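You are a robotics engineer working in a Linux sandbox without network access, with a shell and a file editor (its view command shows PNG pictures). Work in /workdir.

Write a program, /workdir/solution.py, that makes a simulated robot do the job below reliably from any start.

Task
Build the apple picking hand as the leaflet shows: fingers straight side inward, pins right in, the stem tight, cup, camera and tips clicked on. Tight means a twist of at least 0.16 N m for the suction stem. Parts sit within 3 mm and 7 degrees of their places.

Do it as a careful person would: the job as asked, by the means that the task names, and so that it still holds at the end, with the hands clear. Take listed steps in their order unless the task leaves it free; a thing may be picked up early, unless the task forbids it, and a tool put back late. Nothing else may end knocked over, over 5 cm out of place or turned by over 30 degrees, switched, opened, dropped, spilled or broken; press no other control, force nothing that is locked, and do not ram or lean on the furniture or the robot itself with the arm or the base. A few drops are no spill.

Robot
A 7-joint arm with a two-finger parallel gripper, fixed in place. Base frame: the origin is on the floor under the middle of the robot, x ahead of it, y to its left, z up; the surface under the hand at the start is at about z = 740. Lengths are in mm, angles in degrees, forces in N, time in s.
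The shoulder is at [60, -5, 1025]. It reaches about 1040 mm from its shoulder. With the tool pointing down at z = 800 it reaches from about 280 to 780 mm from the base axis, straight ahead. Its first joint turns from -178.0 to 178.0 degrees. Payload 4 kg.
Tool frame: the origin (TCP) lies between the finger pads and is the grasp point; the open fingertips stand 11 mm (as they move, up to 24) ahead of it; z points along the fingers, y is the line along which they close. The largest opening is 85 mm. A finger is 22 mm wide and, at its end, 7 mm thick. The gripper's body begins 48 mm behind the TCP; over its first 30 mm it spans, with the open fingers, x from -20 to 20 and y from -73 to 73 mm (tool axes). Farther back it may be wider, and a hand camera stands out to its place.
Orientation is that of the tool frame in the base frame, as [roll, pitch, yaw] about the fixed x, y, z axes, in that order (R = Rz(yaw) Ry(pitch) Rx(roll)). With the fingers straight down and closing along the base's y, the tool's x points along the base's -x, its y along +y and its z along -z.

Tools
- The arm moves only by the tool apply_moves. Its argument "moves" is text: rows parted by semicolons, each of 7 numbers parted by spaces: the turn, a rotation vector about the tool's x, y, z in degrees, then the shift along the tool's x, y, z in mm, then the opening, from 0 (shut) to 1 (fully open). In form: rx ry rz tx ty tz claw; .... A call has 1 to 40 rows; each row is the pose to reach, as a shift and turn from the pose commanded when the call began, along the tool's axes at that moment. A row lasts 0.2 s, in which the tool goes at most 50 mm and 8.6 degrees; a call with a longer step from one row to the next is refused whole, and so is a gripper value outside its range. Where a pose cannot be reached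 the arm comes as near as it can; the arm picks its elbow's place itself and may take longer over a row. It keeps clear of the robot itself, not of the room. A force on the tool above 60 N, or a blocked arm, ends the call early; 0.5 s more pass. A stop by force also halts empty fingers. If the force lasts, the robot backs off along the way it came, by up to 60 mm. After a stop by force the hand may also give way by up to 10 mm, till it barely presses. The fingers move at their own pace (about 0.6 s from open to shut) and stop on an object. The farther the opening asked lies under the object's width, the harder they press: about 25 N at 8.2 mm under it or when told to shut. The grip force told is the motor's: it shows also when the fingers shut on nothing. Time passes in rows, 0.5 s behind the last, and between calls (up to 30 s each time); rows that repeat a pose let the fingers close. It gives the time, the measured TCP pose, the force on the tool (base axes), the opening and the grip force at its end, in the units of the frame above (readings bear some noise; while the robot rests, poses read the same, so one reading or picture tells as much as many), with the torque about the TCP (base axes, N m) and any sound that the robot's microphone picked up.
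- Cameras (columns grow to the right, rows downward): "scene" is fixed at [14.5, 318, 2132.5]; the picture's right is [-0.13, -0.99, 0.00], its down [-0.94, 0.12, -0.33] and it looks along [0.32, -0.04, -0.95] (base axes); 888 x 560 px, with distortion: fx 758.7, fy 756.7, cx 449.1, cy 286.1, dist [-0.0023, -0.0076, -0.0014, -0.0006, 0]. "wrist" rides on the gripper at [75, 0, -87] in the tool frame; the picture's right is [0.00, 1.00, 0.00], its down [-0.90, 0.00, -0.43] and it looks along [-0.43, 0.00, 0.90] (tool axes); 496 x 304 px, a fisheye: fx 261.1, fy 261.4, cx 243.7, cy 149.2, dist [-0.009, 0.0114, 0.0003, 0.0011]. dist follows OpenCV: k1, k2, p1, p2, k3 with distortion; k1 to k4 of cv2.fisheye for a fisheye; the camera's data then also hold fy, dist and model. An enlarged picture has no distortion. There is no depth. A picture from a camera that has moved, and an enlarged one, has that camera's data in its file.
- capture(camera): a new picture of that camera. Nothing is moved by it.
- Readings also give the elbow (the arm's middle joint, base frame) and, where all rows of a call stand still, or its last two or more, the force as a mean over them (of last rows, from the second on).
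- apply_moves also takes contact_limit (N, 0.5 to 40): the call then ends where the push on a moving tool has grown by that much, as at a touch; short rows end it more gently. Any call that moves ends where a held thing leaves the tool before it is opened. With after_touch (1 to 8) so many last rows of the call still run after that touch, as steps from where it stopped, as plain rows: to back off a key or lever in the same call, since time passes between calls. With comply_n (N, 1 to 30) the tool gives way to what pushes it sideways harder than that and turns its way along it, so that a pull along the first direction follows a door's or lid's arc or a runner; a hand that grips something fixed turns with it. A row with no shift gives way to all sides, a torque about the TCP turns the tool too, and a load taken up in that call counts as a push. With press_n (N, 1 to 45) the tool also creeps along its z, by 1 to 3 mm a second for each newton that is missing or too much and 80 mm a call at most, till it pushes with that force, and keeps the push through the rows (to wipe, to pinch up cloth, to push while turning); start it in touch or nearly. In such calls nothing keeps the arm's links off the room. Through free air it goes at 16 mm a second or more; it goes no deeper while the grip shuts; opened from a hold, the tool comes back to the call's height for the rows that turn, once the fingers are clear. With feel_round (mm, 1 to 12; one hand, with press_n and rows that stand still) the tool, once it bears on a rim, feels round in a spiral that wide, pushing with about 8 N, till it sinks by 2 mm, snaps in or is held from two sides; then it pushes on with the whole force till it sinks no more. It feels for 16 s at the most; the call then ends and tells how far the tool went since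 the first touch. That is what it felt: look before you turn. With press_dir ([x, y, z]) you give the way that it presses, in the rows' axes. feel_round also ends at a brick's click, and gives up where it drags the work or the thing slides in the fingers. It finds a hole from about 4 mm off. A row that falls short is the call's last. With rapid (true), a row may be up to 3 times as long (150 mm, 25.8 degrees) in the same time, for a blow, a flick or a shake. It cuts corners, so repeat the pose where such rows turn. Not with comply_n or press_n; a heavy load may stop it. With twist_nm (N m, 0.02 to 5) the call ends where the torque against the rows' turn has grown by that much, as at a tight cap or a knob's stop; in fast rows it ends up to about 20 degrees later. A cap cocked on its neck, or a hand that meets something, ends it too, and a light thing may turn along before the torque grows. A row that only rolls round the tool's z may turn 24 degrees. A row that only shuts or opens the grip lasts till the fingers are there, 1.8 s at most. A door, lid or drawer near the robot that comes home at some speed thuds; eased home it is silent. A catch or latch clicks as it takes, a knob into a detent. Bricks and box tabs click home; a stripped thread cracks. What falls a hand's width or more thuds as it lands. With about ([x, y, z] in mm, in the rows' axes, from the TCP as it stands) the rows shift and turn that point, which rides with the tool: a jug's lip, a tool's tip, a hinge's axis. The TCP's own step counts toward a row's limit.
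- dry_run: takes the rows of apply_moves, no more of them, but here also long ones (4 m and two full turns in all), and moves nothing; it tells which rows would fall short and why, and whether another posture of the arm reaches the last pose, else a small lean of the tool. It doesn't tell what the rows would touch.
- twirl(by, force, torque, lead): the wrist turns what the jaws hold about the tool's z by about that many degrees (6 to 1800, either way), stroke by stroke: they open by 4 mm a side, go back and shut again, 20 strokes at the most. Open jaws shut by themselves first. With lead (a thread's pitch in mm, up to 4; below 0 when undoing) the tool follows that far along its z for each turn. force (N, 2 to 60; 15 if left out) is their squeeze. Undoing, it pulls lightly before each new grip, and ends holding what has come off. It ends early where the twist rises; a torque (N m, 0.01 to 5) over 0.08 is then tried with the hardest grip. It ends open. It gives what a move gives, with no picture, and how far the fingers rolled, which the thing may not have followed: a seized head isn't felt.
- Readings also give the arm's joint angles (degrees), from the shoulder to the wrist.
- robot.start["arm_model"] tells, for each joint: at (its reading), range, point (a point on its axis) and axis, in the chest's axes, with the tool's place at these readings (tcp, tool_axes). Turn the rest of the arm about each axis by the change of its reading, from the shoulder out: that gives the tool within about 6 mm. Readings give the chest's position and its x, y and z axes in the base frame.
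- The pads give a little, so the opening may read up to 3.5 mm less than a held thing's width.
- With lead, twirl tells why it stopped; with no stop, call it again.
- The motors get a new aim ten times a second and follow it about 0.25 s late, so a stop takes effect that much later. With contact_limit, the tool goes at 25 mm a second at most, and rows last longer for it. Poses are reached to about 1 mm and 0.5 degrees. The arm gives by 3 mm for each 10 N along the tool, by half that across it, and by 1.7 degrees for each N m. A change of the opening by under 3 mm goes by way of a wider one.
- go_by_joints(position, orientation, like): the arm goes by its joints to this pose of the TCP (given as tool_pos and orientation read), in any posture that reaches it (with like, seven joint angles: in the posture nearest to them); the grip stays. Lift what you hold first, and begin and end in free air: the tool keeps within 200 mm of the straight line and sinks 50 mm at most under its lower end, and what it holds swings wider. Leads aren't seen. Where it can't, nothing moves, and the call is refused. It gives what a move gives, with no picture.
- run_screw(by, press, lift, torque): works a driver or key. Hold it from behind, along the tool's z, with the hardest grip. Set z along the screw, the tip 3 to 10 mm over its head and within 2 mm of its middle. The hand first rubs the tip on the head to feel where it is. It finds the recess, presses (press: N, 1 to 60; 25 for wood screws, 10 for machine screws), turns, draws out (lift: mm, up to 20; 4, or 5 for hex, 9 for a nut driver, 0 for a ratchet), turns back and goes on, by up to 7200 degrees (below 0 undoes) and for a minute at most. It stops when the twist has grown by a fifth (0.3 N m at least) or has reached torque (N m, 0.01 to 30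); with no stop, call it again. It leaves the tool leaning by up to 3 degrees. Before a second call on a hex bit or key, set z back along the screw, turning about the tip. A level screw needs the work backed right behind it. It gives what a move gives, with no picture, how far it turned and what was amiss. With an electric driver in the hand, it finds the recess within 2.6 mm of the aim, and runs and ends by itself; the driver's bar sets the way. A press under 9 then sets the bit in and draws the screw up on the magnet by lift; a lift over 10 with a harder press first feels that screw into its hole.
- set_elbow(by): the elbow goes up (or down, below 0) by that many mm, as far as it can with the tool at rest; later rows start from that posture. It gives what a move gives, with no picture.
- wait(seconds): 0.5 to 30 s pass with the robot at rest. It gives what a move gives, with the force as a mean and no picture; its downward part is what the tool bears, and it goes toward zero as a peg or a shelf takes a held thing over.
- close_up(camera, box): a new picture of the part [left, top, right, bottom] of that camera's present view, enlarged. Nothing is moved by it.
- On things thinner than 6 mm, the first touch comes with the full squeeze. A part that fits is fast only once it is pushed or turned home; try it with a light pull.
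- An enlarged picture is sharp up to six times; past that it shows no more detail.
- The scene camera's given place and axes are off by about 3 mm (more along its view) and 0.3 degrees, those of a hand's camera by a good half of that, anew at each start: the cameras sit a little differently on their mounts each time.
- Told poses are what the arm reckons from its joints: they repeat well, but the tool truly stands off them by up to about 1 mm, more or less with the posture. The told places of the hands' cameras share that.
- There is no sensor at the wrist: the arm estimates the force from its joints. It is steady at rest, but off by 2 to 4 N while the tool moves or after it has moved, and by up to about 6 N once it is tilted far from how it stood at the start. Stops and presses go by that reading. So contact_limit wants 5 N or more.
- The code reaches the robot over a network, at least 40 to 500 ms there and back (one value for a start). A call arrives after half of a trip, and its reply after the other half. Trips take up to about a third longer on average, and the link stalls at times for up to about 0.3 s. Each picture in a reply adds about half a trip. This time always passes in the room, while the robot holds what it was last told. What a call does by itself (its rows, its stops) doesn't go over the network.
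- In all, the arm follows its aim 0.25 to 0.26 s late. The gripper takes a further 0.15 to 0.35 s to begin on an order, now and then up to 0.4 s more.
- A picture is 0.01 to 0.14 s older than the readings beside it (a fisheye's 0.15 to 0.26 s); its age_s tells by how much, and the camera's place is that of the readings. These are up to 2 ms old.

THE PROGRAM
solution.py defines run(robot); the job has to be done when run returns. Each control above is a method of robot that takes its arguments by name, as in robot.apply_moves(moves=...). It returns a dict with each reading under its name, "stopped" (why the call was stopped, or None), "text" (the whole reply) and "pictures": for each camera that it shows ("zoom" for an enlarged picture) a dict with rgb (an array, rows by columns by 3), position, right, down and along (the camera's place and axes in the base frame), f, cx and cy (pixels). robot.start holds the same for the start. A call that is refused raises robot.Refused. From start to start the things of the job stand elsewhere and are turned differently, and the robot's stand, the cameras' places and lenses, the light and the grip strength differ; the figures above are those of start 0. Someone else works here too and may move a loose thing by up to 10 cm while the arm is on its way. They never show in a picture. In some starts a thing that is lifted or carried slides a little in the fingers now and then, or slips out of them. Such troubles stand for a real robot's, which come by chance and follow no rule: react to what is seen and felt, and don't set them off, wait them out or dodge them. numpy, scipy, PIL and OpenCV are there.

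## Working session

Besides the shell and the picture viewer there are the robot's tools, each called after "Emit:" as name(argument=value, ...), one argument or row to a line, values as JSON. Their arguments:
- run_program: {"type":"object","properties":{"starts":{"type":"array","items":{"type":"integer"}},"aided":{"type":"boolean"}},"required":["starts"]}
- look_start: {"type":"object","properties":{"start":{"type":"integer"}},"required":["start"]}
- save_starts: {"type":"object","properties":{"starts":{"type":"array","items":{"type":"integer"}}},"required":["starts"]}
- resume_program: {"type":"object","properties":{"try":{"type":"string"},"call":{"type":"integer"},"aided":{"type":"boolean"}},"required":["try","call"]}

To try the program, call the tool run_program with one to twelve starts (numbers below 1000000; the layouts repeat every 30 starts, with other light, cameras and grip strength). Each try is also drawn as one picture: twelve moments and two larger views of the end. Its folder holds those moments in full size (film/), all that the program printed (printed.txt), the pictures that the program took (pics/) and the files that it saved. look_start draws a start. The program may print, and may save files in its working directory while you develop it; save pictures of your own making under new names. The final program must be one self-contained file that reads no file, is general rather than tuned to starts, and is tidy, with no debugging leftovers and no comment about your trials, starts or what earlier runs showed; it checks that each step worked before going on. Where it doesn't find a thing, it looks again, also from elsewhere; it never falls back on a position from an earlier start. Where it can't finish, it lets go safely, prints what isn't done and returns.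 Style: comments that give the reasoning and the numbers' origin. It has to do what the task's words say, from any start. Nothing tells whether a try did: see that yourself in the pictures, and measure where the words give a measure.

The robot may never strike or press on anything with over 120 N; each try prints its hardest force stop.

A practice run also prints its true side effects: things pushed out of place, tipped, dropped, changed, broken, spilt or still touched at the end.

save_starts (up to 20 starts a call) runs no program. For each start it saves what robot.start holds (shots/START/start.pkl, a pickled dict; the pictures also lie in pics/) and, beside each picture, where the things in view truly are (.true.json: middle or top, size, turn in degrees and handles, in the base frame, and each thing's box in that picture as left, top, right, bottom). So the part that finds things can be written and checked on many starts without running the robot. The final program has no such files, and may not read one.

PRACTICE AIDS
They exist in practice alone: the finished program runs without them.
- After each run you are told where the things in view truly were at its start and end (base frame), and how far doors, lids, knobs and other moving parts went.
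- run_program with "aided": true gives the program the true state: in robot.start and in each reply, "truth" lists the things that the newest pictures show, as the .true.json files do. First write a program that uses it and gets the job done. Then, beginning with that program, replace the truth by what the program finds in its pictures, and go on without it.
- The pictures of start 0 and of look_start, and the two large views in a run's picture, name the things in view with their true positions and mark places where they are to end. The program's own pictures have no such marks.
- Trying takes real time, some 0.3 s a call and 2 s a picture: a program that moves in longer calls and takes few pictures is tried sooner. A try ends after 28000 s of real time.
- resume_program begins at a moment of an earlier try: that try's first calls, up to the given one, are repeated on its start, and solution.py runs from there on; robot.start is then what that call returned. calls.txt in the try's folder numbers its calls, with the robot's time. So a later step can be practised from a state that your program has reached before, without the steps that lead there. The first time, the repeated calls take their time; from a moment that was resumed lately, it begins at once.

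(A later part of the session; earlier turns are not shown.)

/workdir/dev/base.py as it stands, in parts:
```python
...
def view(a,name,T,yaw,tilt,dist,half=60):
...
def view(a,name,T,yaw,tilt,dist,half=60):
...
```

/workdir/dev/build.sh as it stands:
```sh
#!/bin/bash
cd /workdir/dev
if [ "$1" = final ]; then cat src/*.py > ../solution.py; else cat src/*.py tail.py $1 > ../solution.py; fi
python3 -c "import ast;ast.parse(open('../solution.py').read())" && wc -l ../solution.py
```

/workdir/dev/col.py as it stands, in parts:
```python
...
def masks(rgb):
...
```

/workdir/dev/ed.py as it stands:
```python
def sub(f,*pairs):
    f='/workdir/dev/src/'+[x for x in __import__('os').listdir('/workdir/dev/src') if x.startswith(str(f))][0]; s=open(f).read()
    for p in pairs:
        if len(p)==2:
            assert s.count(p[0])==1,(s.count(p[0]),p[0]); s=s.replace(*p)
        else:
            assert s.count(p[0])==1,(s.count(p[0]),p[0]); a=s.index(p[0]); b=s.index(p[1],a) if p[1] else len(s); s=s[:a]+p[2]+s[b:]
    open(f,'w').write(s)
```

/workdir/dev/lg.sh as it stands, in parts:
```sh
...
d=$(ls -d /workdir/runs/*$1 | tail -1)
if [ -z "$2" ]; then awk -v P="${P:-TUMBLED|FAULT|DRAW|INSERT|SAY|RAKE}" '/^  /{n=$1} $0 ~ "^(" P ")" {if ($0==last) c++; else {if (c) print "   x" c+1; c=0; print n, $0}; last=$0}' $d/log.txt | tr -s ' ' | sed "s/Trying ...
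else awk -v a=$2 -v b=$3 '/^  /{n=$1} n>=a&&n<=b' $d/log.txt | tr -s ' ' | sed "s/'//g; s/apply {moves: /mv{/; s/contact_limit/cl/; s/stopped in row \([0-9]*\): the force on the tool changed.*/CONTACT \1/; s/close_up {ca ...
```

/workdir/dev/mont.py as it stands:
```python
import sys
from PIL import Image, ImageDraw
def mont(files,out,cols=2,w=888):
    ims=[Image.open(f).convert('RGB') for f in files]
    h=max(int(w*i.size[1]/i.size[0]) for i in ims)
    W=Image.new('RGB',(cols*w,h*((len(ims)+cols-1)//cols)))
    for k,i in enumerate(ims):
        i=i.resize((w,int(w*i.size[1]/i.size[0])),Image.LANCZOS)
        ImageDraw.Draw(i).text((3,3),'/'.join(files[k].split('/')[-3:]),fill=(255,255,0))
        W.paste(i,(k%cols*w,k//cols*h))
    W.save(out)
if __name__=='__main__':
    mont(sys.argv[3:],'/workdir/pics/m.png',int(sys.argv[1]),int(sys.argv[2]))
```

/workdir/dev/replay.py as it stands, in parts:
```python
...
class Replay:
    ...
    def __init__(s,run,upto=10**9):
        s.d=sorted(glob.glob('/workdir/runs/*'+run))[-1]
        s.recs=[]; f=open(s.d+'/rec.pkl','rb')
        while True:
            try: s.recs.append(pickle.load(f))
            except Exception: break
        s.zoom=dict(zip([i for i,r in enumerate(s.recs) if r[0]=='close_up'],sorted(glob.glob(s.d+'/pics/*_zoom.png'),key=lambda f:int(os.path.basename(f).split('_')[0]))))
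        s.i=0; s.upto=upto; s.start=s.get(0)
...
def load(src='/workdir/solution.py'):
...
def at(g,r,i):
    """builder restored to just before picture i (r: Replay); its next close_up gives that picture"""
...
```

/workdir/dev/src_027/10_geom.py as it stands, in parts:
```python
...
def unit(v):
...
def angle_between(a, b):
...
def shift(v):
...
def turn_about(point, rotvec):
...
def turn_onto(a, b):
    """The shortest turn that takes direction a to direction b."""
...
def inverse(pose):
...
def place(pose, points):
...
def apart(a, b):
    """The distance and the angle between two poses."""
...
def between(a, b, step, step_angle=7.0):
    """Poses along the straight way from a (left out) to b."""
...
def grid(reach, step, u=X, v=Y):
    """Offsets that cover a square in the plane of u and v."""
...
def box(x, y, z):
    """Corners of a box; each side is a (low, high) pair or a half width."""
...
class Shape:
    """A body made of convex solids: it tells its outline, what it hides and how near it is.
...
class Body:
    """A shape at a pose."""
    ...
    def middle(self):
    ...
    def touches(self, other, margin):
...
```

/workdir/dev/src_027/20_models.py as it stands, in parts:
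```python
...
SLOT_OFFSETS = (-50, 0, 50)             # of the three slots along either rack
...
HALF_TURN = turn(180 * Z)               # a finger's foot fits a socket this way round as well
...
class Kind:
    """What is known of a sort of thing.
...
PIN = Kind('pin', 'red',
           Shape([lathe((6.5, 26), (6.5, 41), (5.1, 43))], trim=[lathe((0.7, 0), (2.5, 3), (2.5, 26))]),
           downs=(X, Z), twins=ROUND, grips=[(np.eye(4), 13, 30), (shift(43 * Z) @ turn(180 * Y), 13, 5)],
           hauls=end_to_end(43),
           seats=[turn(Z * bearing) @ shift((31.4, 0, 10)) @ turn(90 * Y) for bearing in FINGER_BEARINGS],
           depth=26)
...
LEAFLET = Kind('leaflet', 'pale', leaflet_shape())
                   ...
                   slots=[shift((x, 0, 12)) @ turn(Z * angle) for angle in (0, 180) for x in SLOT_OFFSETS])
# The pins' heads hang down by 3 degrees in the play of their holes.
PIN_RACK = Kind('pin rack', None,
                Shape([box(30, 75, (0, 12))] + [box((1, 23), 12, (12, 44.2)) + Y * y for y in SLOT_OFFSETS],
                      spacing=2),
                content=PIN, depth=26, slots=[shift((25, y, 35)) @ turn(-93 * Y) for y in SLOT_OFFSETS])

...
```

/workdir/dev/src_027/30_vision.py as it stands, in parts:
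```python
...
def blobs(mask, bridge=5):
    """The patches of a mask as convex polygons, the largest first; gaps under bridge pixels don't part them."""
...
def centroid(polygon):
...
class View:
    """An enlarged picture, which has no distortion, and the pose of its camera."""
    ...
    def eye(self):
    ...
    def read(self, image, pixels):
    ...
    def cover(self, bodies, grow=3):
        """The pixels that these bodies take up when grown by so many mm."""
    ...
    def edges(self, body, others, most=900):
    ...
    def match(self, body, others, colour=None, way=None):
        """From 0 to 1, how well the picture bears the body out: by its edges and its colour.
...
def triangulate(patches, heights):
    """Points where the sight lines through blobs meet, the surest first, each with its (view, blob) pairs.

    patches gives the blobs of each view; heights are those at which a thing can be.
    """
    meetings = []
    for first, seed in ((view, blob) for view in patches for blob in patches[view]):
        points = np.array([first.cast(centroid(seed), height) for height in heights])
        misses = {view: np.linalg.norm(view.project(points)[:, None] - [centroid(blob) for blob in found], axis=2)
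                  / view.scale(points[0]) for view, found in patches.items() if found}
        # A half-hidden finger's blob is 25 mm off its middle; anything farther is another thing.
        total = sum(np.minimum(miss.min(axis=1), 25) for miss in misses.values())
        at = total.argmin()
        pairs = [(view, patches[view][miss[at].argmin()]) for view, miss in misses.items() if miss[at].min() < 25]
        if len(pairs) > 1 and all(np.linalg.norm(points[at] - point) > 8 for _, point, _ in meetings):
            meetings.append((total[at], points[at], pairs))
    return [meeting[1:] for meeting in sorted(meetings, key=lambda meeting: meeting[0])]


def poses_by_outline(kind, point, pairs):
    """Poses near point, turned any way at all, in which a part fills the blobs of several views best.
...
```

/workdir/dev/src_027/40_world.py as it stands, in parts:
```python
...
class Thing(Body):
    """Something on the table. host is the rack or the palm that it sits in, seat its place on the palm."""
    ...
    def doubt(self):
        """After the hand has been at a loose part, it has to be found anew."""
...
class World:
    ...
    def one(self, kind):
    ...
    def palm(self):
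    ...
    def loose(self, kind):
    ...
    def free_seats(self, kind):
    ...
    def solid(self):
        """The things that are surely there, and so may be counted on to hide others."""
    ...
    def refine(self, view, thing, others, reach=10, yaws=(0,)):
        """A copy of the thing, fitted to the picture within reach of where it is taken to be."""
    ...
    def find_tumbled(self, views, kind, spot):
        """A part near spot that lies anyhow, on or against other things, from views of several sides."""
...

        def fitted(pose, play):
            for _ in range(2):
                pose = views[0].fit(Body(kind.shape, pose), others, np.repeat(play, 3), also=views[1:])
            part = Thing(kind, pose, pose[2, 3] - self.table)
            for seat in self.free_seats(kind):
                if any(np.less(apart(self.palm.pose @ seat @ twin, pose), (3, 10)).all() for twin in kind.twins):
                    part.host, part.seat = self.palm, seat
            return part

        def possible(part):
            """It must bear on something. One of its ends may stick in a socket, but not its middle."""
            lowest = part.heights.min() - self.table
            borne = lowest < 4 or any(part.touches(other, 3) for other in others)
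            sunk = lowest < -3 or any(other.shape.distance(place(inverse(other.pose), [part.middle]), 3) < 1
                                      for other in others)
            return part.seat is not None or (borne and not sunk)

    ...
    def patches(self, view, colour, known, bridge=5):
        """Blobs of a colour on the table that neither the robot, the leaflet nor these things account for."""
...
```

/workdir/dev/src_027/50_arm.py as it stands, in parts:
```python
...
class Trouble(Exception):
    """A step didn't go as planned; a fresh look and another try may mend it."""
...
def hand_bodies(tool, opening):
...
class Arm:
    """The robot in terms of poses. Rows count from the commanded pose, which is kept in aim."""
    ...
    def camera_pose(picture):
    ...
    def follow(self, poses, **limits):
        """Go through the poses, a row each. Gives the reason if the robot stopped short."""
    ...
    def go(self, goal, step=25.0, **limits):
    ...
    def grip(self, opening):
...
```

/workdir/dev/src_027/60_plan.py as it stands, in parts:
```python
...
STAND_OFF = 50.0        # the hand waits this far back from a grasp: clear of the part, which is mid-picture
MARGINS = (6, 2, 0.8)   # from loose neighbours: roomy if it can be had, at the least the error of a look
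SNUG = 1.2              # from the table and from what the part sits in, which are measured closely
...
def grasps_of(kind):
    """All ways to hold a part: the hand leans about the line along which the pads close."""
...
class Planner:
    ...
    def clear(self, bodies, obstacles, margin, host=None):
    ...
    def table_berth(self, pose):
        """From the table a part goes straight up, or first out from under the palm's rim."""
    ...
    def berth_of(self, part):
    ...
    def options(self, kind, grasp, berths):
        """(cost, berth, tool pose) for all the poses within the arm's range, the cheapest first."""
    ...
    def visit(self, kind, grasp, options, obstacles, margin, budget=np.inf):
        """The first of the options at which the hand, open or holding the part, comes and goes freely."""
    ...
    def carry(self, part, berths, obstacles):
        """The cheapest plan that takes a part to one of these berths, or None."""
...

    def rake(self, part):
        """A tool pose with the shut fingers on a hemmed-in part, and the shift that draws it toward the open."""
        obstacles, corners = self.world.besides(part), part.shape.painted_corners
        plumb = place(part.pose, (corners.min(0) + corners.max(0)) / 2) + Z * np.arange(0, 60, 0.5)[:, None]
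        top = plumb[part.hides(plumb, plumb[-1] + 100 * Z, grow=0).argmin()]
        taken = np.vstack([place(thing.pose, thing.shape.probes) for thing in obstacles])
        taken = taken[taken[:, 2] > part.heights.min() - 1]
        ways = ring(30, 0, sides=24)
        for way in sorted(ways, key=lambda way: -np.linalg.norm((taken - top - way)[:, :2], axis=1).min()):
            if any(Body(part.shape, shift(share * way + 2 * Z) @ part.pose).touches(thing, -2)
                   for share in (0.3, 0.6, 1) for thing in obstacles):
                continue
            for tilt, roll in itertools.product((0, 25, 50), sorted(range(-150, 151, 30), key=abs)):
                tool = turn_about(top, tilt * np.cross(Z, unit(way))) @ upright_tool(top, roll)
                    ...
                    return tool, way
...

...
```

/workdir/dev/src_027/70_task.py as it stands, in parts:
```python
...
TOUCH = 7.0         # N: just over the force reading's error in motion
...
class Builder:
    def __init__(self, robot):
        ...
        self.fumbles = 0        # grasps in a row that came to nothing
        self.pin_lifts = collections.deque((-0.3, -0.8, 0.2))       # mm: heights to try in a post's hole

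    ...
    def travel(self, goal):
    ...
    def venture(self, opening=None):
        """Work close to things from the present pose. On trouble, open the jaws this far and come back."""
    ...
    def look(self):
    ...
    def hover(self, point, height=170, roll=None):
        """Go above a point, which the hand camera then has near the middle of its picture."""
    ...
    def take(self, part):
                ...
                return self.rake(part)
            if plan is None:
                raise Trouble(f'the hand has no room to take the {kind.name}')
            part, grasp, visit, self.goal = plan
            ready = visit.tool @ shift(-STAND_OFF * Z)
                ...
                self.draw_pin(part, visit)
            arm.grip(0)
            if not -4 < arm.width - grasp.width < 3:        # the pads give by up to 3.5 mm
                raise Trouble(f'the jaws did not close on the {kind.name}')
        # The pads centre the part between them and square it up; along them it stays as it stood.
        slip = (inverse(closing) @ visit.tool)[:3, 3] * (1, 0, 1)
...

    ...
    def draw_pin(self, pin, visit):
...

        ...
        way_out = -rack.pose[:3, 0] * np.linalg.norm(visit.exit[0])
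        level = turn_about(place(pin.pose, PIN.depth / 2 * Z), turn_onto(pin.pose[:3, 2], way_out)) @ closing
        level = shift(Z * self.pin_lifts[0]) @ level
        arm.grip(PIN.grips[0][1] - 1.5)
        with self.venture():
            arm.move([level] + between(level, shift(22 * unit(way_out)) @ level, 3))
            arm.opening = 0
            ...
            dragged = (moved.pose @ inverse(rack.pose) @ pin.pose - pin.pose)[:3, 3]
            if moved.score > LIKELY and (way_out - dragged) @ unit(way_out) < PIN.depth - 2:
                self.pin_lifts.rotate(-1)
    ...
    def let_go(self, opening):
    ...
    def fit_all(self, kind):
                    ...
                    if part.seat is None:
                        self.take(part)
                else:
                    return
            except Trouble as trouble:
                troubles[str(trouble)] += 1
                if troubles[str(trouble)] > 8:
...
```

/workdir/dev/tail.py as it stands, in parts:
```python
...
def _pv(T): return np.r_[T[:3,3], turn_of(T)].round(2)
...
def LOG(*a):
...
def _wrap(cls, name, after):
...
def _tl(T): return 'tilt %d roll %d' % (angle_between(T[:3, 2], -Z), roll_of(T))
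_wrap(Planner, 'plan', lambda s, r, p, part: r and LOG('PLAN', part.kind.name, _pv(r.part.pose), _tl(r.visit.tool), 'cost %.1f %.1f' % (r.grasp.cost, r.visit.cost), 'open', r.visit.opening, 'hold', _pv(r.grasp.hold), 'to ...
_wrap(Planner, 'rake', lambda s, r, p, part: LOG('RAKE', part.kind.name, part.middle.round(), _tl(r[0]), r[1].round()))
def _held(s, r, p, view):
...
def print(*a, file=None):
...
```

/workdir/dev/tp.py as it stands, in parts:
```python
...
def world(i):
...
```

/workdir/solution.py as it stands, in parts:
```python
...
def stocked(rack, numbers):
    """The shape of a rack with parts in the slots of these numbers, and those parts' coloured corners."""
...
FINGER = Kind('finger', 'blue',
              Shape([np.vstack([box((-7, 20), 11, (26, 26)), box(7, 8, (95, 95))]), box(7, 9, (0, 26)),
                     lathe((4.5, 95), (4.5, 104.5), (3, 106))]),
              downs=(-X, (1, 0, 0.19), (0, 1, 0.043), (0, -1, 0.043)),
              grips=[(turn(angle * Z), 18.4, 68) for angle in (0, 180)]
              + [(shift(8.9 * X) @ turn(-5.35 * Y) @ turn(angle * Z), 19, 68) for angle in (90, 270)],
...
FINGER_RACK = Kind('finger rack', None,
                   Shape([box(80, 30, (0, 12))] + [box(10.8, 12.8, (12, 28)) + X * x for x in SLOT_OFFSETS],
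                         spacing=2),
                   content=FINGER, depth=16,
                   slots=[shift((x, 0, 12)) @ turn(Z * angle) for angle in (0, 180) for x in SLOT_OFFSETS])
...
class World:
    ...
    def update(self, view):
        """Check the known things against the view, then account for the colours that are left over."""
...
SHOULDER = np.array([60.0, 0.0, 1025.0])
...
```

View /workdir/pics/m.png

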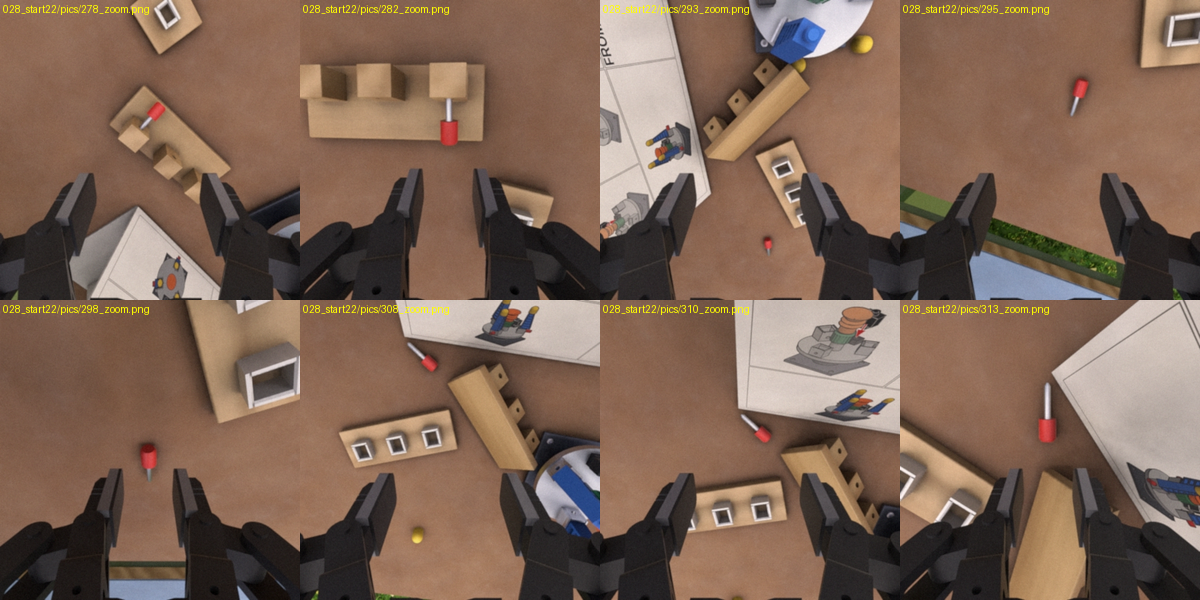

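```bash
cd /workdir/dev; python3 - <<'E'
import glob,re,collections
rows=[]
for f in sorted(glob.glob('../runs/02[35679]_*/log.txt')):
    L=open(f).read().split('\n')
    for i,l in enumerate(L):
        if l.startswith('DRAW'):
            j=i
            while not L[j].startswith('PLAN'): j-=1
            seq=[(re.search(r' w (\S+)',x)[1]+('!' if 'left the' in x else '')) for x in L[j:i] if ' w ' in x]
            h=next((x for x in L[i:] if x.startswith('HELD')),'')
            rows.append((f.split('/')[2],seq[2:],l[5:].replace(' ',' '),re.sub(r'\s+',' ',h[14:60])))
print(len(rows)); print(sorted(collections.Counter(next((s.split('/')[1] for s in r[1] if float(s.split('/')[0])<14),'') for r in rows).items()))
for r in rows:
    if any('!' in s for s in r[1]): print(*r)
import numpy as np
d=np.array([[float(x) for x in re.findall(r'-?\d+\.\d*',r[2])[:3]] for r in rows]); print(np.percentile(np.abs(d),[50,90,97,100],axis=0).round(1).tolist())
E
grep -h "left the tool" ../runs/027_*/log.txt | head -1 | sed 's/.*stopped/stopped/'
```

```text
146
[('14', 1), ('2', 25), ('2!', 2), ('29', 1), ('3', 43), ('3!', 2), ('31', 1), ('35', 1), ('4', 43), ('4!', 1), ('5', 14), ('6', 6), ('7', 5), ('9', 1)]
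023_start180 ['12.7/2!', '12.7/2', '12.7/22'] [-0.45 -0.16 -0.1 ] 0.91  [ 0.13 -0. 0.06 -0.02 -0.41 -0.13] foot [ 
023_start47 ['12.8/2!', '12.8/4', '12.8/24'] [-0.59  0.07 -0.18] 0.75  [-0.74 -0.07 -0.22 -0. 1.6 -0.05] foot [-
026_start124 ['12.8/29', '12.8/4!', '12.8/3', '12.8/26'] [ 0.4  -0.57 -0.23] 0.77  [ 1.17 0.06 1.4 0.02 0.94 -0.02] foot [1
026_start98 ['12.8/3!', '12.8/3', '12.8/24'] [-0.57 -0.02 -0.12] 0.87  [-0.38 0.01 -0.18 -0.01 -1.34 -0.06] foot [-
027_start154 ['12.8/3!', '12.8/3', '12.8/31'] [-0.24  0.37  0.04] 0.85  [-0.28 -0.01 -0.07 0.03 0.68 -0.17] foot [-
027_start157 ['12.9/4!', '12.9/3', '12.9/26'] [-0.21 -0.36 -0.04] 0.72  [ 0.01 0.07 0.03 -0.02 0.48 0.18] foot [ 
[[0.2, 0.3, 0.1], [0.6, 0.8, 0.3], [0.8, 1.0, 0.5], [2.8, 1.3, 1.6]]
stopped in row 2: the held thing left the tool; the commanded pose is now the measured one
```

```bash
cd /workdir/dev; python3 - <<'E'
from ed import sub
sub(20,("""# The pins' heads hang down by 3 degrees in the play of their holes.
PIN_RACK = Kind('pin rack', None,
                Shape([box(30, 75, (0, 12))] + [box((1, 23), 12, (12, 44.2)) + Y * y for y in SLOT_OFFSETS],
                      spacing=2),
""","""# The pins stick level in three posts, which also serve as the rack's handles; the middle one is the best.
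POST = Kind('post', None, Shape([box(11, 12, (12, 44.2))]), grips=[(np.eye(4), 24, 26), (HALF_TURN, 24, 26)])
POSTS = [shift((12, y, 0)) for y in sorted(SLOT_OFFSETS, key=abs)]
# The pins' heads hang down by 3 degrees in the play of their holes.
PIN_RACK = Kind('pin rack', None,
                Shape([box(30, 75, (0, 12))] + [place(post, POST.shape.corners) for post in POSTS], spacing=2),
"""))
sub(40,("""        def fitted(pose, play):
""","""        def lodged(pose, socket):
            \"\"\"A pin lies level, so it stays put with as little as its point in; the farther out, the more it hangs.\"\"\"
            out = np.clip((inverse(socket) @ pose)[2, 3], 0, PIN.depth - 3 if kind is PIN else 0)
            return any(np.less(apart(socket @ shift(out * Z) @ twin, pose), (3 + out / 8, 10 + out / 2)).all()
                       for twin in kind.twins)

        def fitted(pose, play):
"""),
("""                if any(np.less(apart(self.palm.pose @ seat @ twin, pose), (3, 10)).all() for twin in kind.twins):
                    part.host, part.seat = self.palm, seat
""","""                if lodged(pose, self.palm.pose @ seat):
                    part.host, part.seat = self.palm, seat
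            for rack in others:
                if rack.kind.content is kind and any(lodged(pose, rack.pose @ slot) for slot in rack.kind.slots):
                    part.host = rack
"""))
sub(60,("""    def rake(self, part):
""","""    def slide(self, rack, goal):
        \"\"\"A plan that slides the pin rack straight to a new pose by one of its posts, or None.\"\"\"
        obstacles = [thing for thing in self.world.things if rack not in (thing, thing.host)]
        for post in POSTS:
            way = between(rack.pose @ post, goal @ post, 10)
            # It may stand in touch with a neighbour, and brush past that.
            if any(Body(rack.shape, pose @ inverse(post)).touches(thing, -0.5) for pose in way for thing in obstacles):
                continue
            plan = self.carry(Thing(POST, rack.pose @ post, 0.0), [self.table_berth(goal @ post)], obstacles)
            if plan and all(self.clear(hand_bodies(pose @ inverse(plan.grasp.hold), plan.grasp.width), obstacles, SNUG)
                            for pose in way):
                return plan
        return None

    def make_room(self, rack):
        \"\"\"The shortest slide after which all the rack's pins can be drawn with room to spare, or None.\"\"\"
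        others = [thing for thing in self.world.things if rack not in (thing, thing.host)]

        def drawable(pin):
            berths, obstacles = [self.berth_of(pin)], others + [pin.host]
            return (any(self.visit(PIN, grasp, self.options(PIN, grasp, berths), obstacles, MARGINS[0] + 3)
                        for grasp in grasps_of(PIN) if grasp.cost == 0)
                    and self.carry(pin, self.free_seats(PIN), obstacles))

        changes = [shift(offset) @ turn_about(rack.middle, Z * yaw) for offset in grid(140, 20) for yaw in (0, -20, 20)]
        for change in sorted(changes, key=lambda change: sum(apart(rack.pose, change @ rack.pose))):
            moved = Thing(PIN_RACK, change @ rack.pose, 0.0)
            pins = [Thing(PIN, change @ pin.pose, pin.height, moved) for pin in self.world.things if pin.host is rack]
            if not any(moved.touches(thing, 4) for thing in others) and all(map(drawable, pins)):
                if plan := self.slide(rack, moved.pose):
                    return plan
        return None

    def rake(self, part):
"""))
sub(70,("""        self.pin_lifts =""","""        self.rack_home = None   # where the pin rack belongs, while it is slid aside
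        self.pin_lifts ="""),
("""            if plan is None:
                raise Trouble(f'the hand has no room to take the {kind.name}')
""","""            if plan is None and part.host.kind is PIN_RACK and (slide := self.planner.make_room(part.host)):
                return self.slide_rack(part.host, slide)
            if plan is None:
                raise Trouble(f'the hand has no room to take the {kind.name}')
"""),
("""            arm.grip(0)
            if not -4 < arm.width - grasp.width < 3:        # the pads give by up to 3.5 mm
                raise Trouble(f'the jaws did not close on the {kind.name}')
""","""            self.close_on(kind, grasp)
"""),
("""    def rake(self, part):
""","""    def close_on(self, kind, grasp):
        self.arm.grip(0)
        if not -4 < self.arm.width - grasp.width < 3:       # the pads give by up to 3.5 mm
            raise Trouble(f'the jaws did not close on the {kind.name}')

    def slide_rack(self, rack, plan):
        \"\"\"Shift the pin rack. It is eased off the table by a mere millimetre, so a slip does no harm.\"\"\"
        arm, (post, grasp, visit, goal), before = self.arm, plan, rack.pose
        arm.grip(visit.opening)
        self.travel(visit.tool @ shift(-STAND_OFF * Z))
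        self.look()
        if rack not in self.world.things or max(apart(before, rack.pose)) > 4:
            raise Trouble('the pin rack is no longer where it was')
        with self.venture(visit.opening):
            arm.go(rack.pose @ inverse(before) @ visit.tool, step=5, contact_limit=TOUCH + 2)
            self.close_on(POST, grasp)
        closing, self.rack_home = arm.pose, before if self.rack_home is None else self.rack_home
        arm.follow([shift(Z) @ pose @ inverse(grasp.hold) for pose in between(post.pose, goal.pose, 4, 3)],
                   contact_limit=2 * TOUCH)
        for thing in self.world.things:
            if rack in (thing, thing.host):
                thing.pose = shift(-Z) @ arm.pose @ inverse(closing) @ thing.pose
        self.let_go(visit.opening)

    def return_rack(self):
        \"\"\"Slide the empty pin rack back, or as far back as the hand now gets, and see that it is there.\"\"\"
        self.hover(self.world.one(PIN_RACK).middle)
        self.look()
        rack = self.world.one(PIN_RACK)
        goals = [pose for pose in between(self.rack_home, rack.pose, 5) if sum(apart(pose, rack.pose)) > 10]
        plan = next(filter(None, (self.planner.slide(rack, goal) for goal in goals)), None)
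        if plan:
            return self.slide_rack(rack, plan)
        if goals:
            print(f'The pin rack stays {apart(self.rack_home, rack.pose)[0]:.0f} mm from where it stood.')
        self.rack_home = None

    def rake(self, part):
"""),
("""        level = turn_about(place(pin.pose, PIN.depth / 2 * Z), turn_onto(pin.pose[:3, 2], way_out)) @ closing
""","""        inside = np.clip(PIN.depth - (inverse(rack.pose @ rack.kind.slots[0]) @ pin.pose)[2, 3], 5, PIN.depth)
        level = turn_about(place(pin.pose, inside / 2 * Z), turn_onto(pin.pose[:3, 2], way_out)) @ closing
"""),
("shift(22 * unit(way_out))","shift((inside - 4) * unit(way_out))"),
("< PIN.depth - 2:","< inside - 2:"),
("""                        self.take(part)
                else:
""","""                        self.take(part)
                elif self.rack_home is not None:
                    self.return_rack()
                else:
"""))
s=open('tail.py').read()
s=s.replace("_wrap(Planner, 'rake'","_wrap(Planner, 'slide', lambda s, r, p, rack, goal: r and LOG('SLIDE', _pv(inverse(rack.pose) @ goal)[[0, 1, 5]], 'post', (inverse(rack.pose) @ r.part.pose)[1, 3].round(), _tl(r.visit.tool), 'cost %.1f %.1f' % (r.grasp.cost, r.visit.cost), r.visit.opening))\n_wrap(Planner, 'rake'")
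open('tail.py','w').write(s)
E
sed -i 's/TUMBLED|FAULT|DRAW|INSERT|SAY|RAKE/TUMBLED|FAULT|DRAW|INSERT|SAY|RAKE|SLIDE/' lg.sh
./build.sh; cat > t23.py <<'E'
import replay as R, numpy as np, time
g=R.load()
for run,i in (('029_start23',211),('029_start28',253)):
    r=R.Replay(run); b=R.at(g,r,i); del g['_B'][1:]; b.look(); rack=b.world.one(g['PIN_RACK'])
    print([ (g['inverse'](rack.pose@rack.kind.slots[0])@p.pose)[:3,3].round(1) for p in b.world.loose(g['PIN'])])
    t=time.time(); p=b.planner.make_room(rack); print(run,p is not None,round(time.time()-t))
E
python3 t23.py; grep SLIDE /tmp/rp/log.txt
```

```text
2363 ../solution.py
[array([  0.2, 100.9,  -2.1]), array([ 0.2, 50.8, -2.1])]
029_start23 True 4
[array([  0.2, 100.4,  -1.3])]
029_start28 True 10
SLIDE [ 46.96 -42.37   0.  ] post 0.0 tilt 5 roll -23 cost 0.3 0.2 40
SLIDE [  4.85 -39.7    0.  ] post -0.0 tilt 6 roll -18 cost 0.3 0.5 40
```

```bash
cd /workdir/dev; cat > t24.py <<'E'
"""random rack displacements: can all parts be planned?  t24.py pin|finger N RUN..."""
import sys,glob,re,os,time,numpy as np,multiprocessing as mp
os.environ['OMP_NUM_THREADS']='1'
import replay as R
def one(a):
    run,seed=a
    os.makedirs('/tmp/rq/%d'%os.getpid(),exist_ok=True); os.chdir('/tmp/rq/%d'%os.getpid())
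    g={}; exec(compile(open('/workdir/solution.py').read(),'s','exec'),g); r=R.Replay(run); globals().update({k:v for k,v in g.items() if k not in('__name__','run','one','R')})
    K,RK=(PIN,PIN_RACK) if sys.argv[1]=='pin' else (FINGER,FINGER_RACK)
    i=max(j for j in r.zoom if sum(t[0]==K.name and t[4] is None for t in r.recs[j][3]['things'])==3)
    b=R.at(g,r,i); w=b.world; P=b.planner; rack=w.one(RK); rng=np.random.default_rng(seed); t0=time.time()
    while True:
        d=np.r_[rng.uniform(-100,100,2),0]; yaw=rng.uniform(-20,20); ch=shift(d)@turn_about(rack.middle,Z*yaw)
        if 40<np.linalg.norm(d)<100 and not any(Body(stocked(RK,(0,1,2))[0],ch@rack.pose).touches(t,3) for t in w.things if rack not in (t,t.host)): break
    def move(ch):
        for t in w.things:
            if rack in (t,t.host): t.pose=ch@t.pose
    move(ch); home=None; out=[]
    for _ in range(7):
        if not w.loose(K): break
        part=min(w.loose(K),key=lambda p:np.linalg.norm(p.middle-SHOULDER)); p=P.plan(part)
        if p and p.goal.seat is not None:
            p.part.pose,p.part.host,p.part.seat=p.goal.pose,w.palm,p.goal.seat; out.append('ok' if p.part is part else 'swap')
        elif p: out.append('DETOUR'); be=P.free_seats(K)[0]; part.pose,part.host,part.seat=be.pose,w.palm,be.seat
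        else:
            s=K is PIN and P.make_room(rack)
            if not s: out.append('STUCK r%d'%np.linalg.norm((part.middle-SHOULDER)[:2])); break
            home=rack.pose if home is None else home; move(s.goal.pose@inverse(s.part.pose)); out.append('slide%d'%apart(s.goal.pose,s.part.pose)[0])
    if home is not None:
        goals=[pose for pose in between(home,rack.pose,5) if sum(apart(pose,rack.pose))>10]
        s=next(filter(None,(P.slide(rack,x) for x in goals)),None)
        out.append('back%d'%apart(home,s.goal.pose@inverse(s.part.pose)@rack.pose)[0] if s else 'NOBACK')
    return run[4:],seed,d[:2].round().astype(int).tolist(),round(yaw),' '.join(out),round(time.time()-t0)
if __name__=='__main__':
    jobs=[(r,100*k+n) for k,r in enumerate(sys.argv[3:]) for n in range(int(sys.argv[2]))]; n=0
    for x in mp.Pool(2,maxtasksperchild=1).imap(one,jobs):
        if x[4]!='ok ok ok': print(*x,flush=True)
        else: n+=1
    print(n,'plain of',len(jobs))
E
timeout 570 python3 t24.py pin 8 029_start23 029_start28 026_start98 027_start151 027_start150 026_start130
```

```text
start23 0 [-40, -15] -19 ok ok slide40 ok back4 32
start28 107 [44, 77] 15 ok ok slide120 ok back5 40
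start151 305 [43, 38] -2 ok ok slide28 ok back4 36
start130 500 [13, 71] 6 DETOUR ok ok 17
44 plain of 48
```

```bash
cd /workdir/dev; timeout 400 python3 t24.py finger 6 029_start23 029_start28 026_start98 027_start151 027_start150 026_start129; cat ../runs/028_start22/pics/269_zoom.json | tr -d ' \n' | cut -c1-400; echo; ls ../runs/028_start23/pics/*zoom.png | sed 's/.*\///; s/_zoom.png//' | awk '$1>100 && $1<200' | tr '\n' ' '
```

```text
start23 0 [21, 46] 2 ok ok swap ok 5
start23 1 [2, 90] -14 ok ok swap ok 5
start23 2 [-48, -40] 13 ok ok swap ok 7
start23 3 [-40, 48] 9 ok ok swap ok 6
start23 4 [9, 80] -1 ok ok swap ok 5
start23 5 [61, 62] 1 ok ok swap ok 5
start28 100 [67, 19] -8 ok ok swap ok 4
start28 101 [89, -28] 11 ok swap ok swap ok 7
start28 102 [-68, 17] 13 ok ok swap ok 5
start28 103 [-37, -55] -13 ok ok swap ok 5
start28 104 [68, 38] -11 ok swap ok swap ok 6
start28 105 [77, 8] 4 ok swap ok swap ok 7
start98 200 [29, 33] -19 ok ok swap ok 5
start98 201 [18, 37] 1 ok swap ok swap ok 9
start98 202 [37, -40] -2 ok swap ok swap ok 8
start98 203 [48, 70] -12 ok swap ok swap ok 7
start98 204 [7, 62] 5 ok swap ok swap ok 10
start98 205 [-7, -81] -5 ok swap ok swap ok 10
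start151 300 [-50, 51] 13 ok ok swap ok 5
start151 301 [-20, -60] -6 ok ok swap ok 5
start151 302 [52, 41] 20 ok ok swap ok 4
start151 303 [-57, -17] 12 ok ok swap ok 5
start151 304 [12, 80] -5 ok ok swap ok 4
start151 305 [43, 38] -2 ok ok swap ok 4
start150 401 [66, 67] 2 ok ok swap ok 5
start150 403 [79, 23] -7 ok ok swap ok 5
start150 405 [76, 21] -1 ok ok swap ok 6
start129 500 [13, 71] 6 ok ok swap ok 4
start129 501 [12, 72] 20 ok ok swap ok 5
start129 502 [-15, -47] -2 ok ok swap ok 5
start129 503 [3, 80] -14 ok ok swap ok 4
start129 504 [23, -66] 9 ok ok swap ok 5
start129 505 [15, -53] -8 ok ok swap ok 4
3 plain of 36
{"position":[708.0,-77.9,995.7],"right":[0.2473,-0.969,-0.0016],"down":[-0.8746,-0.2239,0.43],"along":[-0.417,-0.1051,-0.9028],"f":369.2,"cx":247.0,"cy":246.1,"age_s":0.219}

101 104 111 120 123 127 136 138 140 145 149 151 153 157 160 162 166 169 172 175 178 180 184 187 189 191 193 198 
```

```bash
cd /workdir/dev; cat > t25.py <<'E'
"""views from a run without a recording, on the world of a recorded run of the same start"""
import replay as R, numpy as np, json, cv2, time
from PIL import Image
g=R.load(); globals().update({k:v for k,v in g.items() if k not in('__name__','R')})
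def views(b,r,run,ns,width=60):
    told=inverse(Arm(r).pose)@Arm.camera_pose(r.start['pictures']['wrist']); out=[]
    for n in ns:
        f='/workdir/runs/%s/pics/%03d_zoom'%(run,n); p=json.load(open(f+'.json')); p['rgb']=np.array(Image.open(f+'.png').convert('RGB'))
        if p['position'][2]>1500: out.append(View(p,shift(b.scene_error)@Arm.camera_pose(p),[])); continue
        tool=Arm.camera_pose(p)@inverse(told); out.append(View(p,tool@b.arm.mount,hand_bodies(tool,width)[:1]))
    return out
def state(run,K,n):
    r=R.Replay(run); i=max(j for j in r.zoom if sum(t[0]==K.name and t[4] is None for t in r.recs[j][3]['things'])==n)
    b=R.at(g,r,i); del g['_B'][1:]; return b,r
if __name__=='__main__':
    b,r=state('029_start22',PIN,1); w=b.world; w.loose(PIN)[0].doubt(); spot=w.loose(PIN)[0].middle
    vs=views(b,r,'028_start22',(271,276,278))+views(b,r,'028_start22',(282,),29); v0=views(b,r,'028_start22',(269,))[0]
    for v in (v0,*vs[:2]): w.update(v); print([(round(p.score,2),bool(p.host)) for p in w.loose(PIN)])
    p=w.find_tumbled([v0,*vs[:2]],PIN,spot); rack=w.one(PIN_RACK)
    def show(): print(p in w.things,p.host is w.one(PIN_RACK),round(p.score,2),(inverse(rack.pose@rack.kind.slots[0])@p.pose)[:3,3],'droop',round(90-angle_between(p.pose[:3,2],-Z)))
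    show()
    for v in vs[2:]: w.update(v); show()
    print(b.planner.plan(p).visit.exit)
E
python3 t25.py; R=../runs/028_start23/pics; python3 mont.py 4 300 $(for n in 127 136 138 140 145 149 151 153 157 160 162 166; do echo $R/${n}_zoom.png; done)
```

```text
[228] []
[228] []
[228] []
[228] True False 0.73 [-30.62   3.02  62.66] droop -66
[228] True False 0.75 [-30.68   3.54  62.95] droop -66
[228] True False 0.75 [-30.44   3.7   62.9 ] droop -66
[228] [array([ 0.,  0., 30.])]
```

View /workdir/pics/m.png

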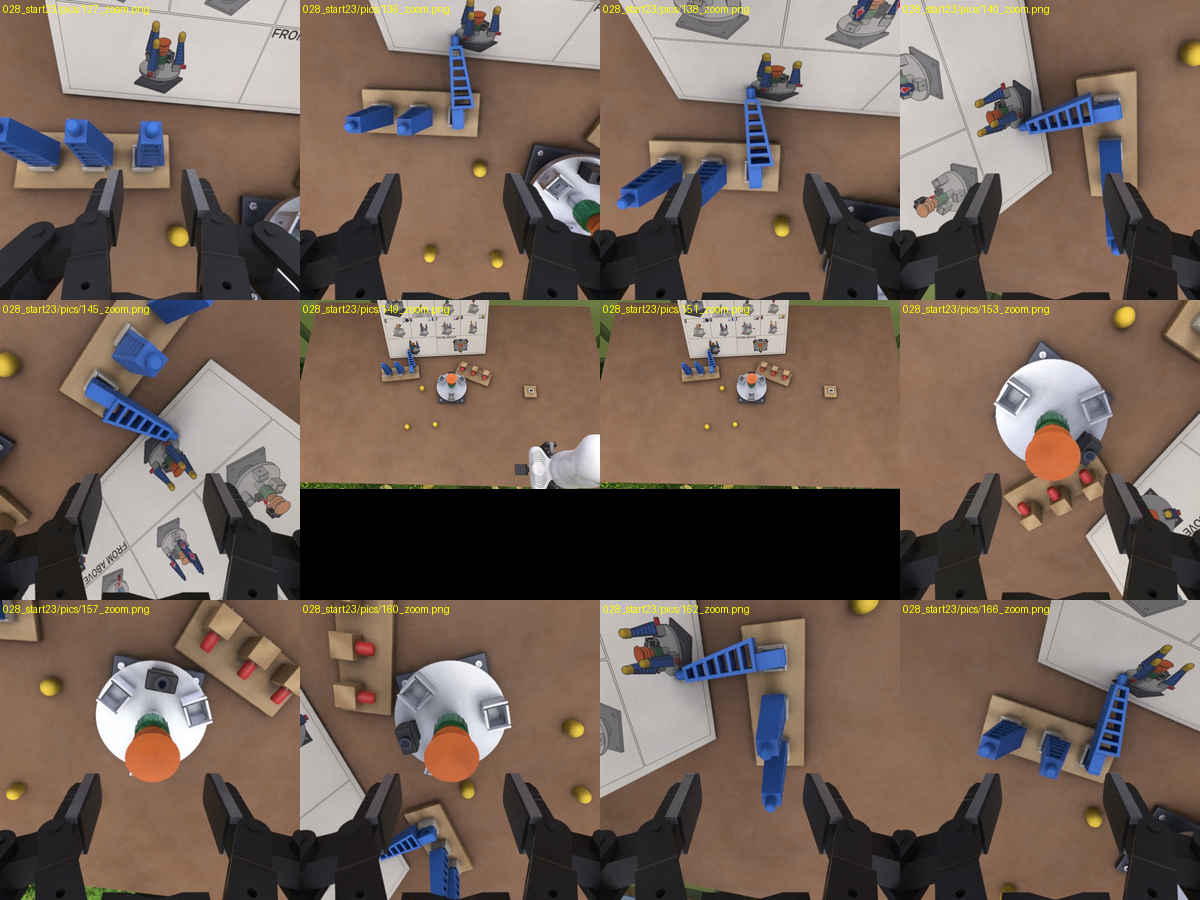

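```bash
cd /workdir/dev; cat > t26.py <<'E'
from t25 import *
import t25,sys,builtins; print=builtins.print; g=t25.g
def trace(fr,ev,arg):
    if fr.f_code.co_name!='find_tumbled': return None
    def loc(fr,ev,arg):
        if ev=='return':
            L=fr.f_locals; print('patches',[[int(cv2.contourArea(b)) for b in v] for v in L['patches'].values()],'meet',[(m[0].round(),len(m[1])) for m in L['meetings']])
            for p in sorted(map(L['rated'],L['found']),key=lambda p:-p.score)[:5]: print('  %.2f'%p.score,L['possible'](p),p.middle.round(),p.pose[:3,2].round(2),bool(p.host),[round(float(v.edges(p,L['others']).share_seen),1) for v in L['views']],[round(float(v.match(p,L['others'])),2) for v in L['views']])
        return loc
    return loc
def go(b,vs,K,spot,tag):
    for v in vs: b.world.update(v)
    sys.settrace(trace); p=b.world.find_tumbled(vs,K,spot); sys.settrace(None)
    import os,glob
    for n,f in enumerate(sorted(glob.glob('v*_tum?.jpg'))): os.rename(f,'/tmp/%s%d.jpg'%(tag,n))
    return p
b,r=state('029_start22',PIN,1); w=b.world; w.loose(PIN)[0].doubt(); spot=w.loose(PIN)[0].middle
go(b,views(b,r,'028_start22',(269,271,276)),PIN,spot,'a')
b,r=state('029_start23',FINGER,3); w=b.world; w.things.remove(min(w.loose(FINGER),key=lambda p:p.middle[1]))
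p=go(b,views(b,r,'028_start23',(138,140,145)),FINGER,np.array([765,-300,760.]),'b')
if p: print(b.planner.plan(p) is not None); print(open('log.txt').read().split('\n')[-2][:200])
E
python3 t26.py; python3 mont.py 3 420 /tmp/a?.jpg /tmp/b?.jpg
```

```text
patches [[392], [483], [521]] meet [(array([ 607., -105.,  769.]), 3)]
  0.73 True [ 601. -104.  760.] [ 0.4  -0.01  0.92] False [1.0, 1.0, 1.0] [0.87, 0.5, 0.61]
  0.70 True [ 619. -103.  763.] [-0.98 -0.17  0.03] False [1.0, 1.0, 1.0] [0.76, 0.7, 0.72]
  0.69 False [ 613. -104.  753.] [-0.51 -0.06  0.86] False [1.0, 1.0, 1.0] [0.9, 0.64, 0.57]
  0.69 False [ 613. -104.  753.] [-0.52 -0.05  0.85] False [1.0, 1.0, 1.0] [0.87, 0.62, 0.62]
  0.68 False [ 610. -104.  757.] [-0.15 -0.01  0.99] False [1.0, 1.0, 1.0] [0.88, 0.62, 0.7]
patches [[4150], [4863], [4961]] meet [(array([ 766., -297.,  771.]), 3), (array([ 769., -299.,  759.]), 3)]
  0.43 False [ 760. -293.  759.] [-0.74  0.48 -0.47] False [0.7, 0.6, 0.7] [0.47, 0.35, 0.51]
  0.42 False [ 777. -305.  755.] [ 0.75 -0.44 -0.49] False [0.8, 0.9, 0.9] [0.65, 0.39, 0.34]
  0.41 False [ 777. -305.  755.] [ 0.75 -0.44 -0.49] False [0.8, 0.9, 0.9] [0.65, 0.4, 0.33]
  0.39 False [ 766. -294.  746.] [-0.74  0.48 -0.47] False [0.6, 0.6, 0.6] [0.46, 0.54, 0.35]
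  0.39 False [ 766. -294.  746.] [-0.74  0.48 -0.47] False [0.6, 0.6, 0.6] [0.46, 0.54, 0.36]
```

View /workdir/pics/m.png

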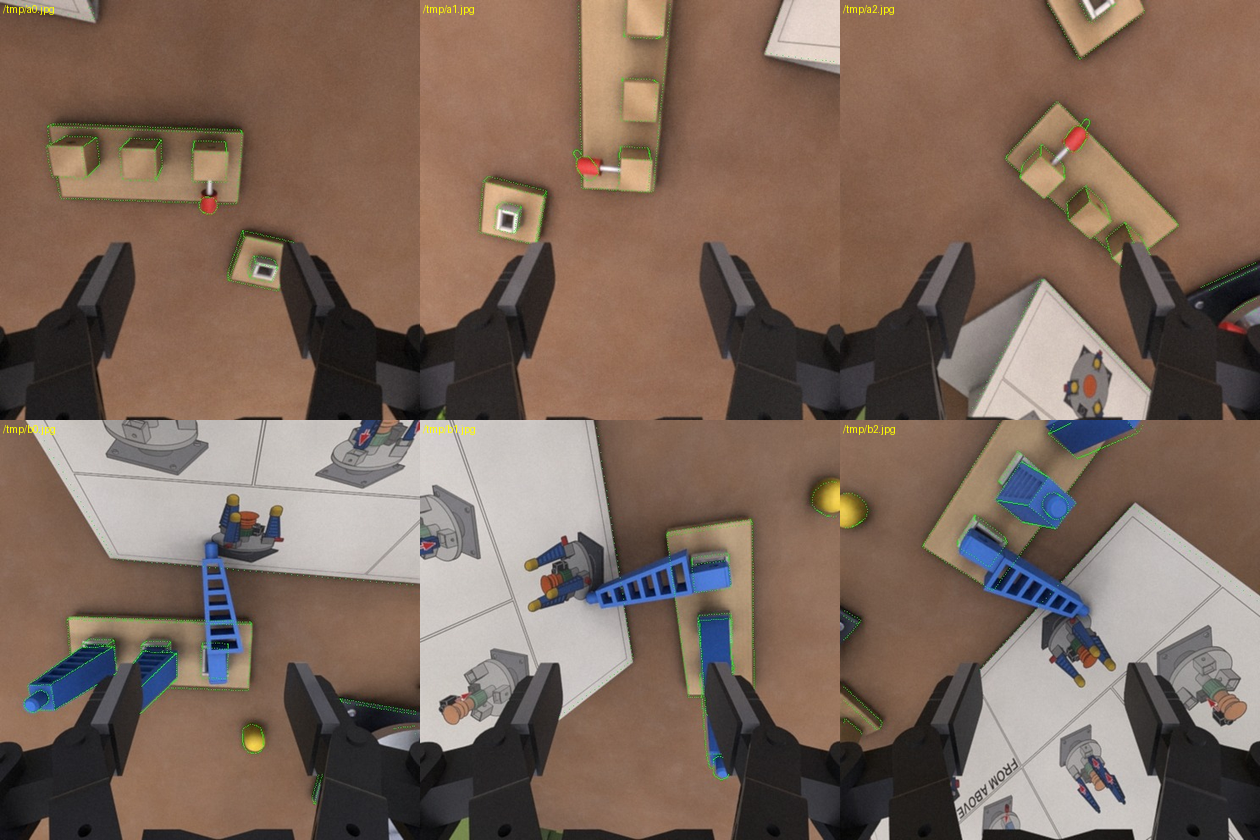

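```bash
cd /workdir/dev; python3 - <<'E'
from ed import sub
sub(30,("TABLE_COLOUR = np","NEUTRAL = ('pale', 'cream', 'grey', 'dark')         # colours of which any thing has some spots\nTABLE_COLOUR = np"))
sub(40,("""        screened = view.cover([*view.screens, self.one(LEAFLET)], grow=5)
        found = blobs(view.masks[colour] & ~screened & ~view.cover(known), bridge)
        ground = found and view.masks['brown'] | screened | view.cover(self.things)
""","""        robot, leaflet = view.cover(view.screens, grow=5), view.cover([self.one(LEAFLET)], grow=5)
        found = blobs(view.masks[colour] & ~robot & ~view.cover(known) & ~(leaflet & (colour in NEUTRAL)), bridge)
        # A part that leans on the leaflet reaches beyond it, unlike the parts that are printed there.
        found = [blob for blob in found if not view.read(leaflet, blob).all()]
        ground = found and view.masks['brown'] | robot | leaflet | view.cover(self.things)
"""),
('''        """Any thing has pale, grey or dark spots, but only its like shares a part's hue."""
        known = [thing for thing in self.things
                 if thing not in but and (colour in ('pale', 'grey', 'dark') or thing.kind is wanted)]
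''','''        """Any thing may account for a neutral colour, but only its like shares a part's hue."""
        known = [thing for thing in self.things if thing not in but and (colour in NEUTRAL or thing.kind is wanted)]
'''))
E
./build.sh; python3 t26.py | tail -8; cat > t27.py <<'E'
from t25 import *
import builtins; print=builtins.print
b,r=state('029_start22',PIN,1); w=b.world; pin=w.loose(PIN)[0]; w.things.remove(pin)
vs=views(b,r,'028_start22',(269,271,276)); ims=[]
for v in vs:
    w.update(v); rack=w.one(PIN_RACK); p=w.refine(v,Thing(PIN,rack.pose@PIN_RACK.slots[0]@shift(15*Z),35,rack),w.solid())
    print(rack.pose[:2,3].round(1),p.middle.round(1),round(p.score,2),v.eye.round())
    bl=w.patches(v,'red',[t for t in w.things if t.kind is PIN])[0]; c=centroid(bl).astype(int); im=cv2.resize(v.rgb[c[1]-30:c[1]+30,c[0]-30:c[0]+30],None,fx=5,fy=5)
    cv2.polylines(im,[((bl-c+30.5)*5).astype(np.int32)],True,(0,255,0)); ims.append(im)
cv2.imwrite('/workdir/pics/m.png',np.hstack(ims)[...,::-1])
pa={v:w.patches(v,'red',[t for t in w.things if t.kind is PIN]) for v in vs}; pt,pairs=triangulate(pa,w.table+np.arange(4,170,2))[0]
for p in poses_by_outline(PIN,pt,pairs)[:8]: print(place(p,34*Z).round(1),p[:3,2].round(2))
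E
python3 t27.py
```

```text
2365 ../solution.py
patches [[4993], [6260], [6725]] meet [(array([ 775., -302.,  773.]), 3), (array([ 778., -304.,  763.]), 3)]
  0.91 True [ 780. -310.  773.] [ 0.83 -0.55  0.04] False [0.9, 0.9, 0.9] [0.95, 0.74, 0.84]
  0.91 True [ 780. -310.  773.] [ 0.83 -0.55  0.04] False [0.9, 0.9, 0.9] [0.95, 0.73, 0.84]
  0.91 True [ 780. -310.  773.] [ 0.83 -0.55  0.04] False [0.9, 0.9, 0.9] [0.94, 0.73, 0.83]
  0.60 True [ 781. -306.  770.] [ 0.86 -0.5  -0.03] False [1.0, 1.0, 1.0] [0.56, 0.6, 0.63]
  0.60 True [ 781. -306.  770.] [ 0.86 -0.5  -0.03] False [1.0, 1.0, 1.0] [0.56, 0.59, 0.62]
False
TUMBLED finger [ 765. -300.  760.] ('0.91', array([ 780.1, -309.7,  772.9]), 'axis', array([ 0.83, -0.55,  0.04]), 'low 20.4', False)
[619.3 -50.9] [ 622.2 -101.1  773.1] 0.7 [707. -80. 994.]
[619.4 -49.5] [620.9 -98.8 773.1] 0.82 [617. -25. 994.]
[618.  -49.9] [ 618.3 -101.7  773.1] 0.86 [ 592. -157.  995.]
[ 607.  -103.8  769. ] [ 0.27 -0.06  0.96]
[ 606.8 -103.7  768. ] [-0.27  0.06 -0.96]
[ 606.6 -104.   768. ] [-0.65 -0.19 -0.74]
[ 607.1 -103.9  768.4] [0.65 0.19 0.74]
[ 607.2 -103.9  768.6] [-0.04  0.04  1.  ]
[ 607.3 -103.8  767.6] [ 0.18 -0.06 -0.98]
[ 607.  -103.7  768.2] [-0.37  0.09  0.92]
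[ 607.4 -103.8  767.4] [ 0.43 -0.07 -0.9 ]
```

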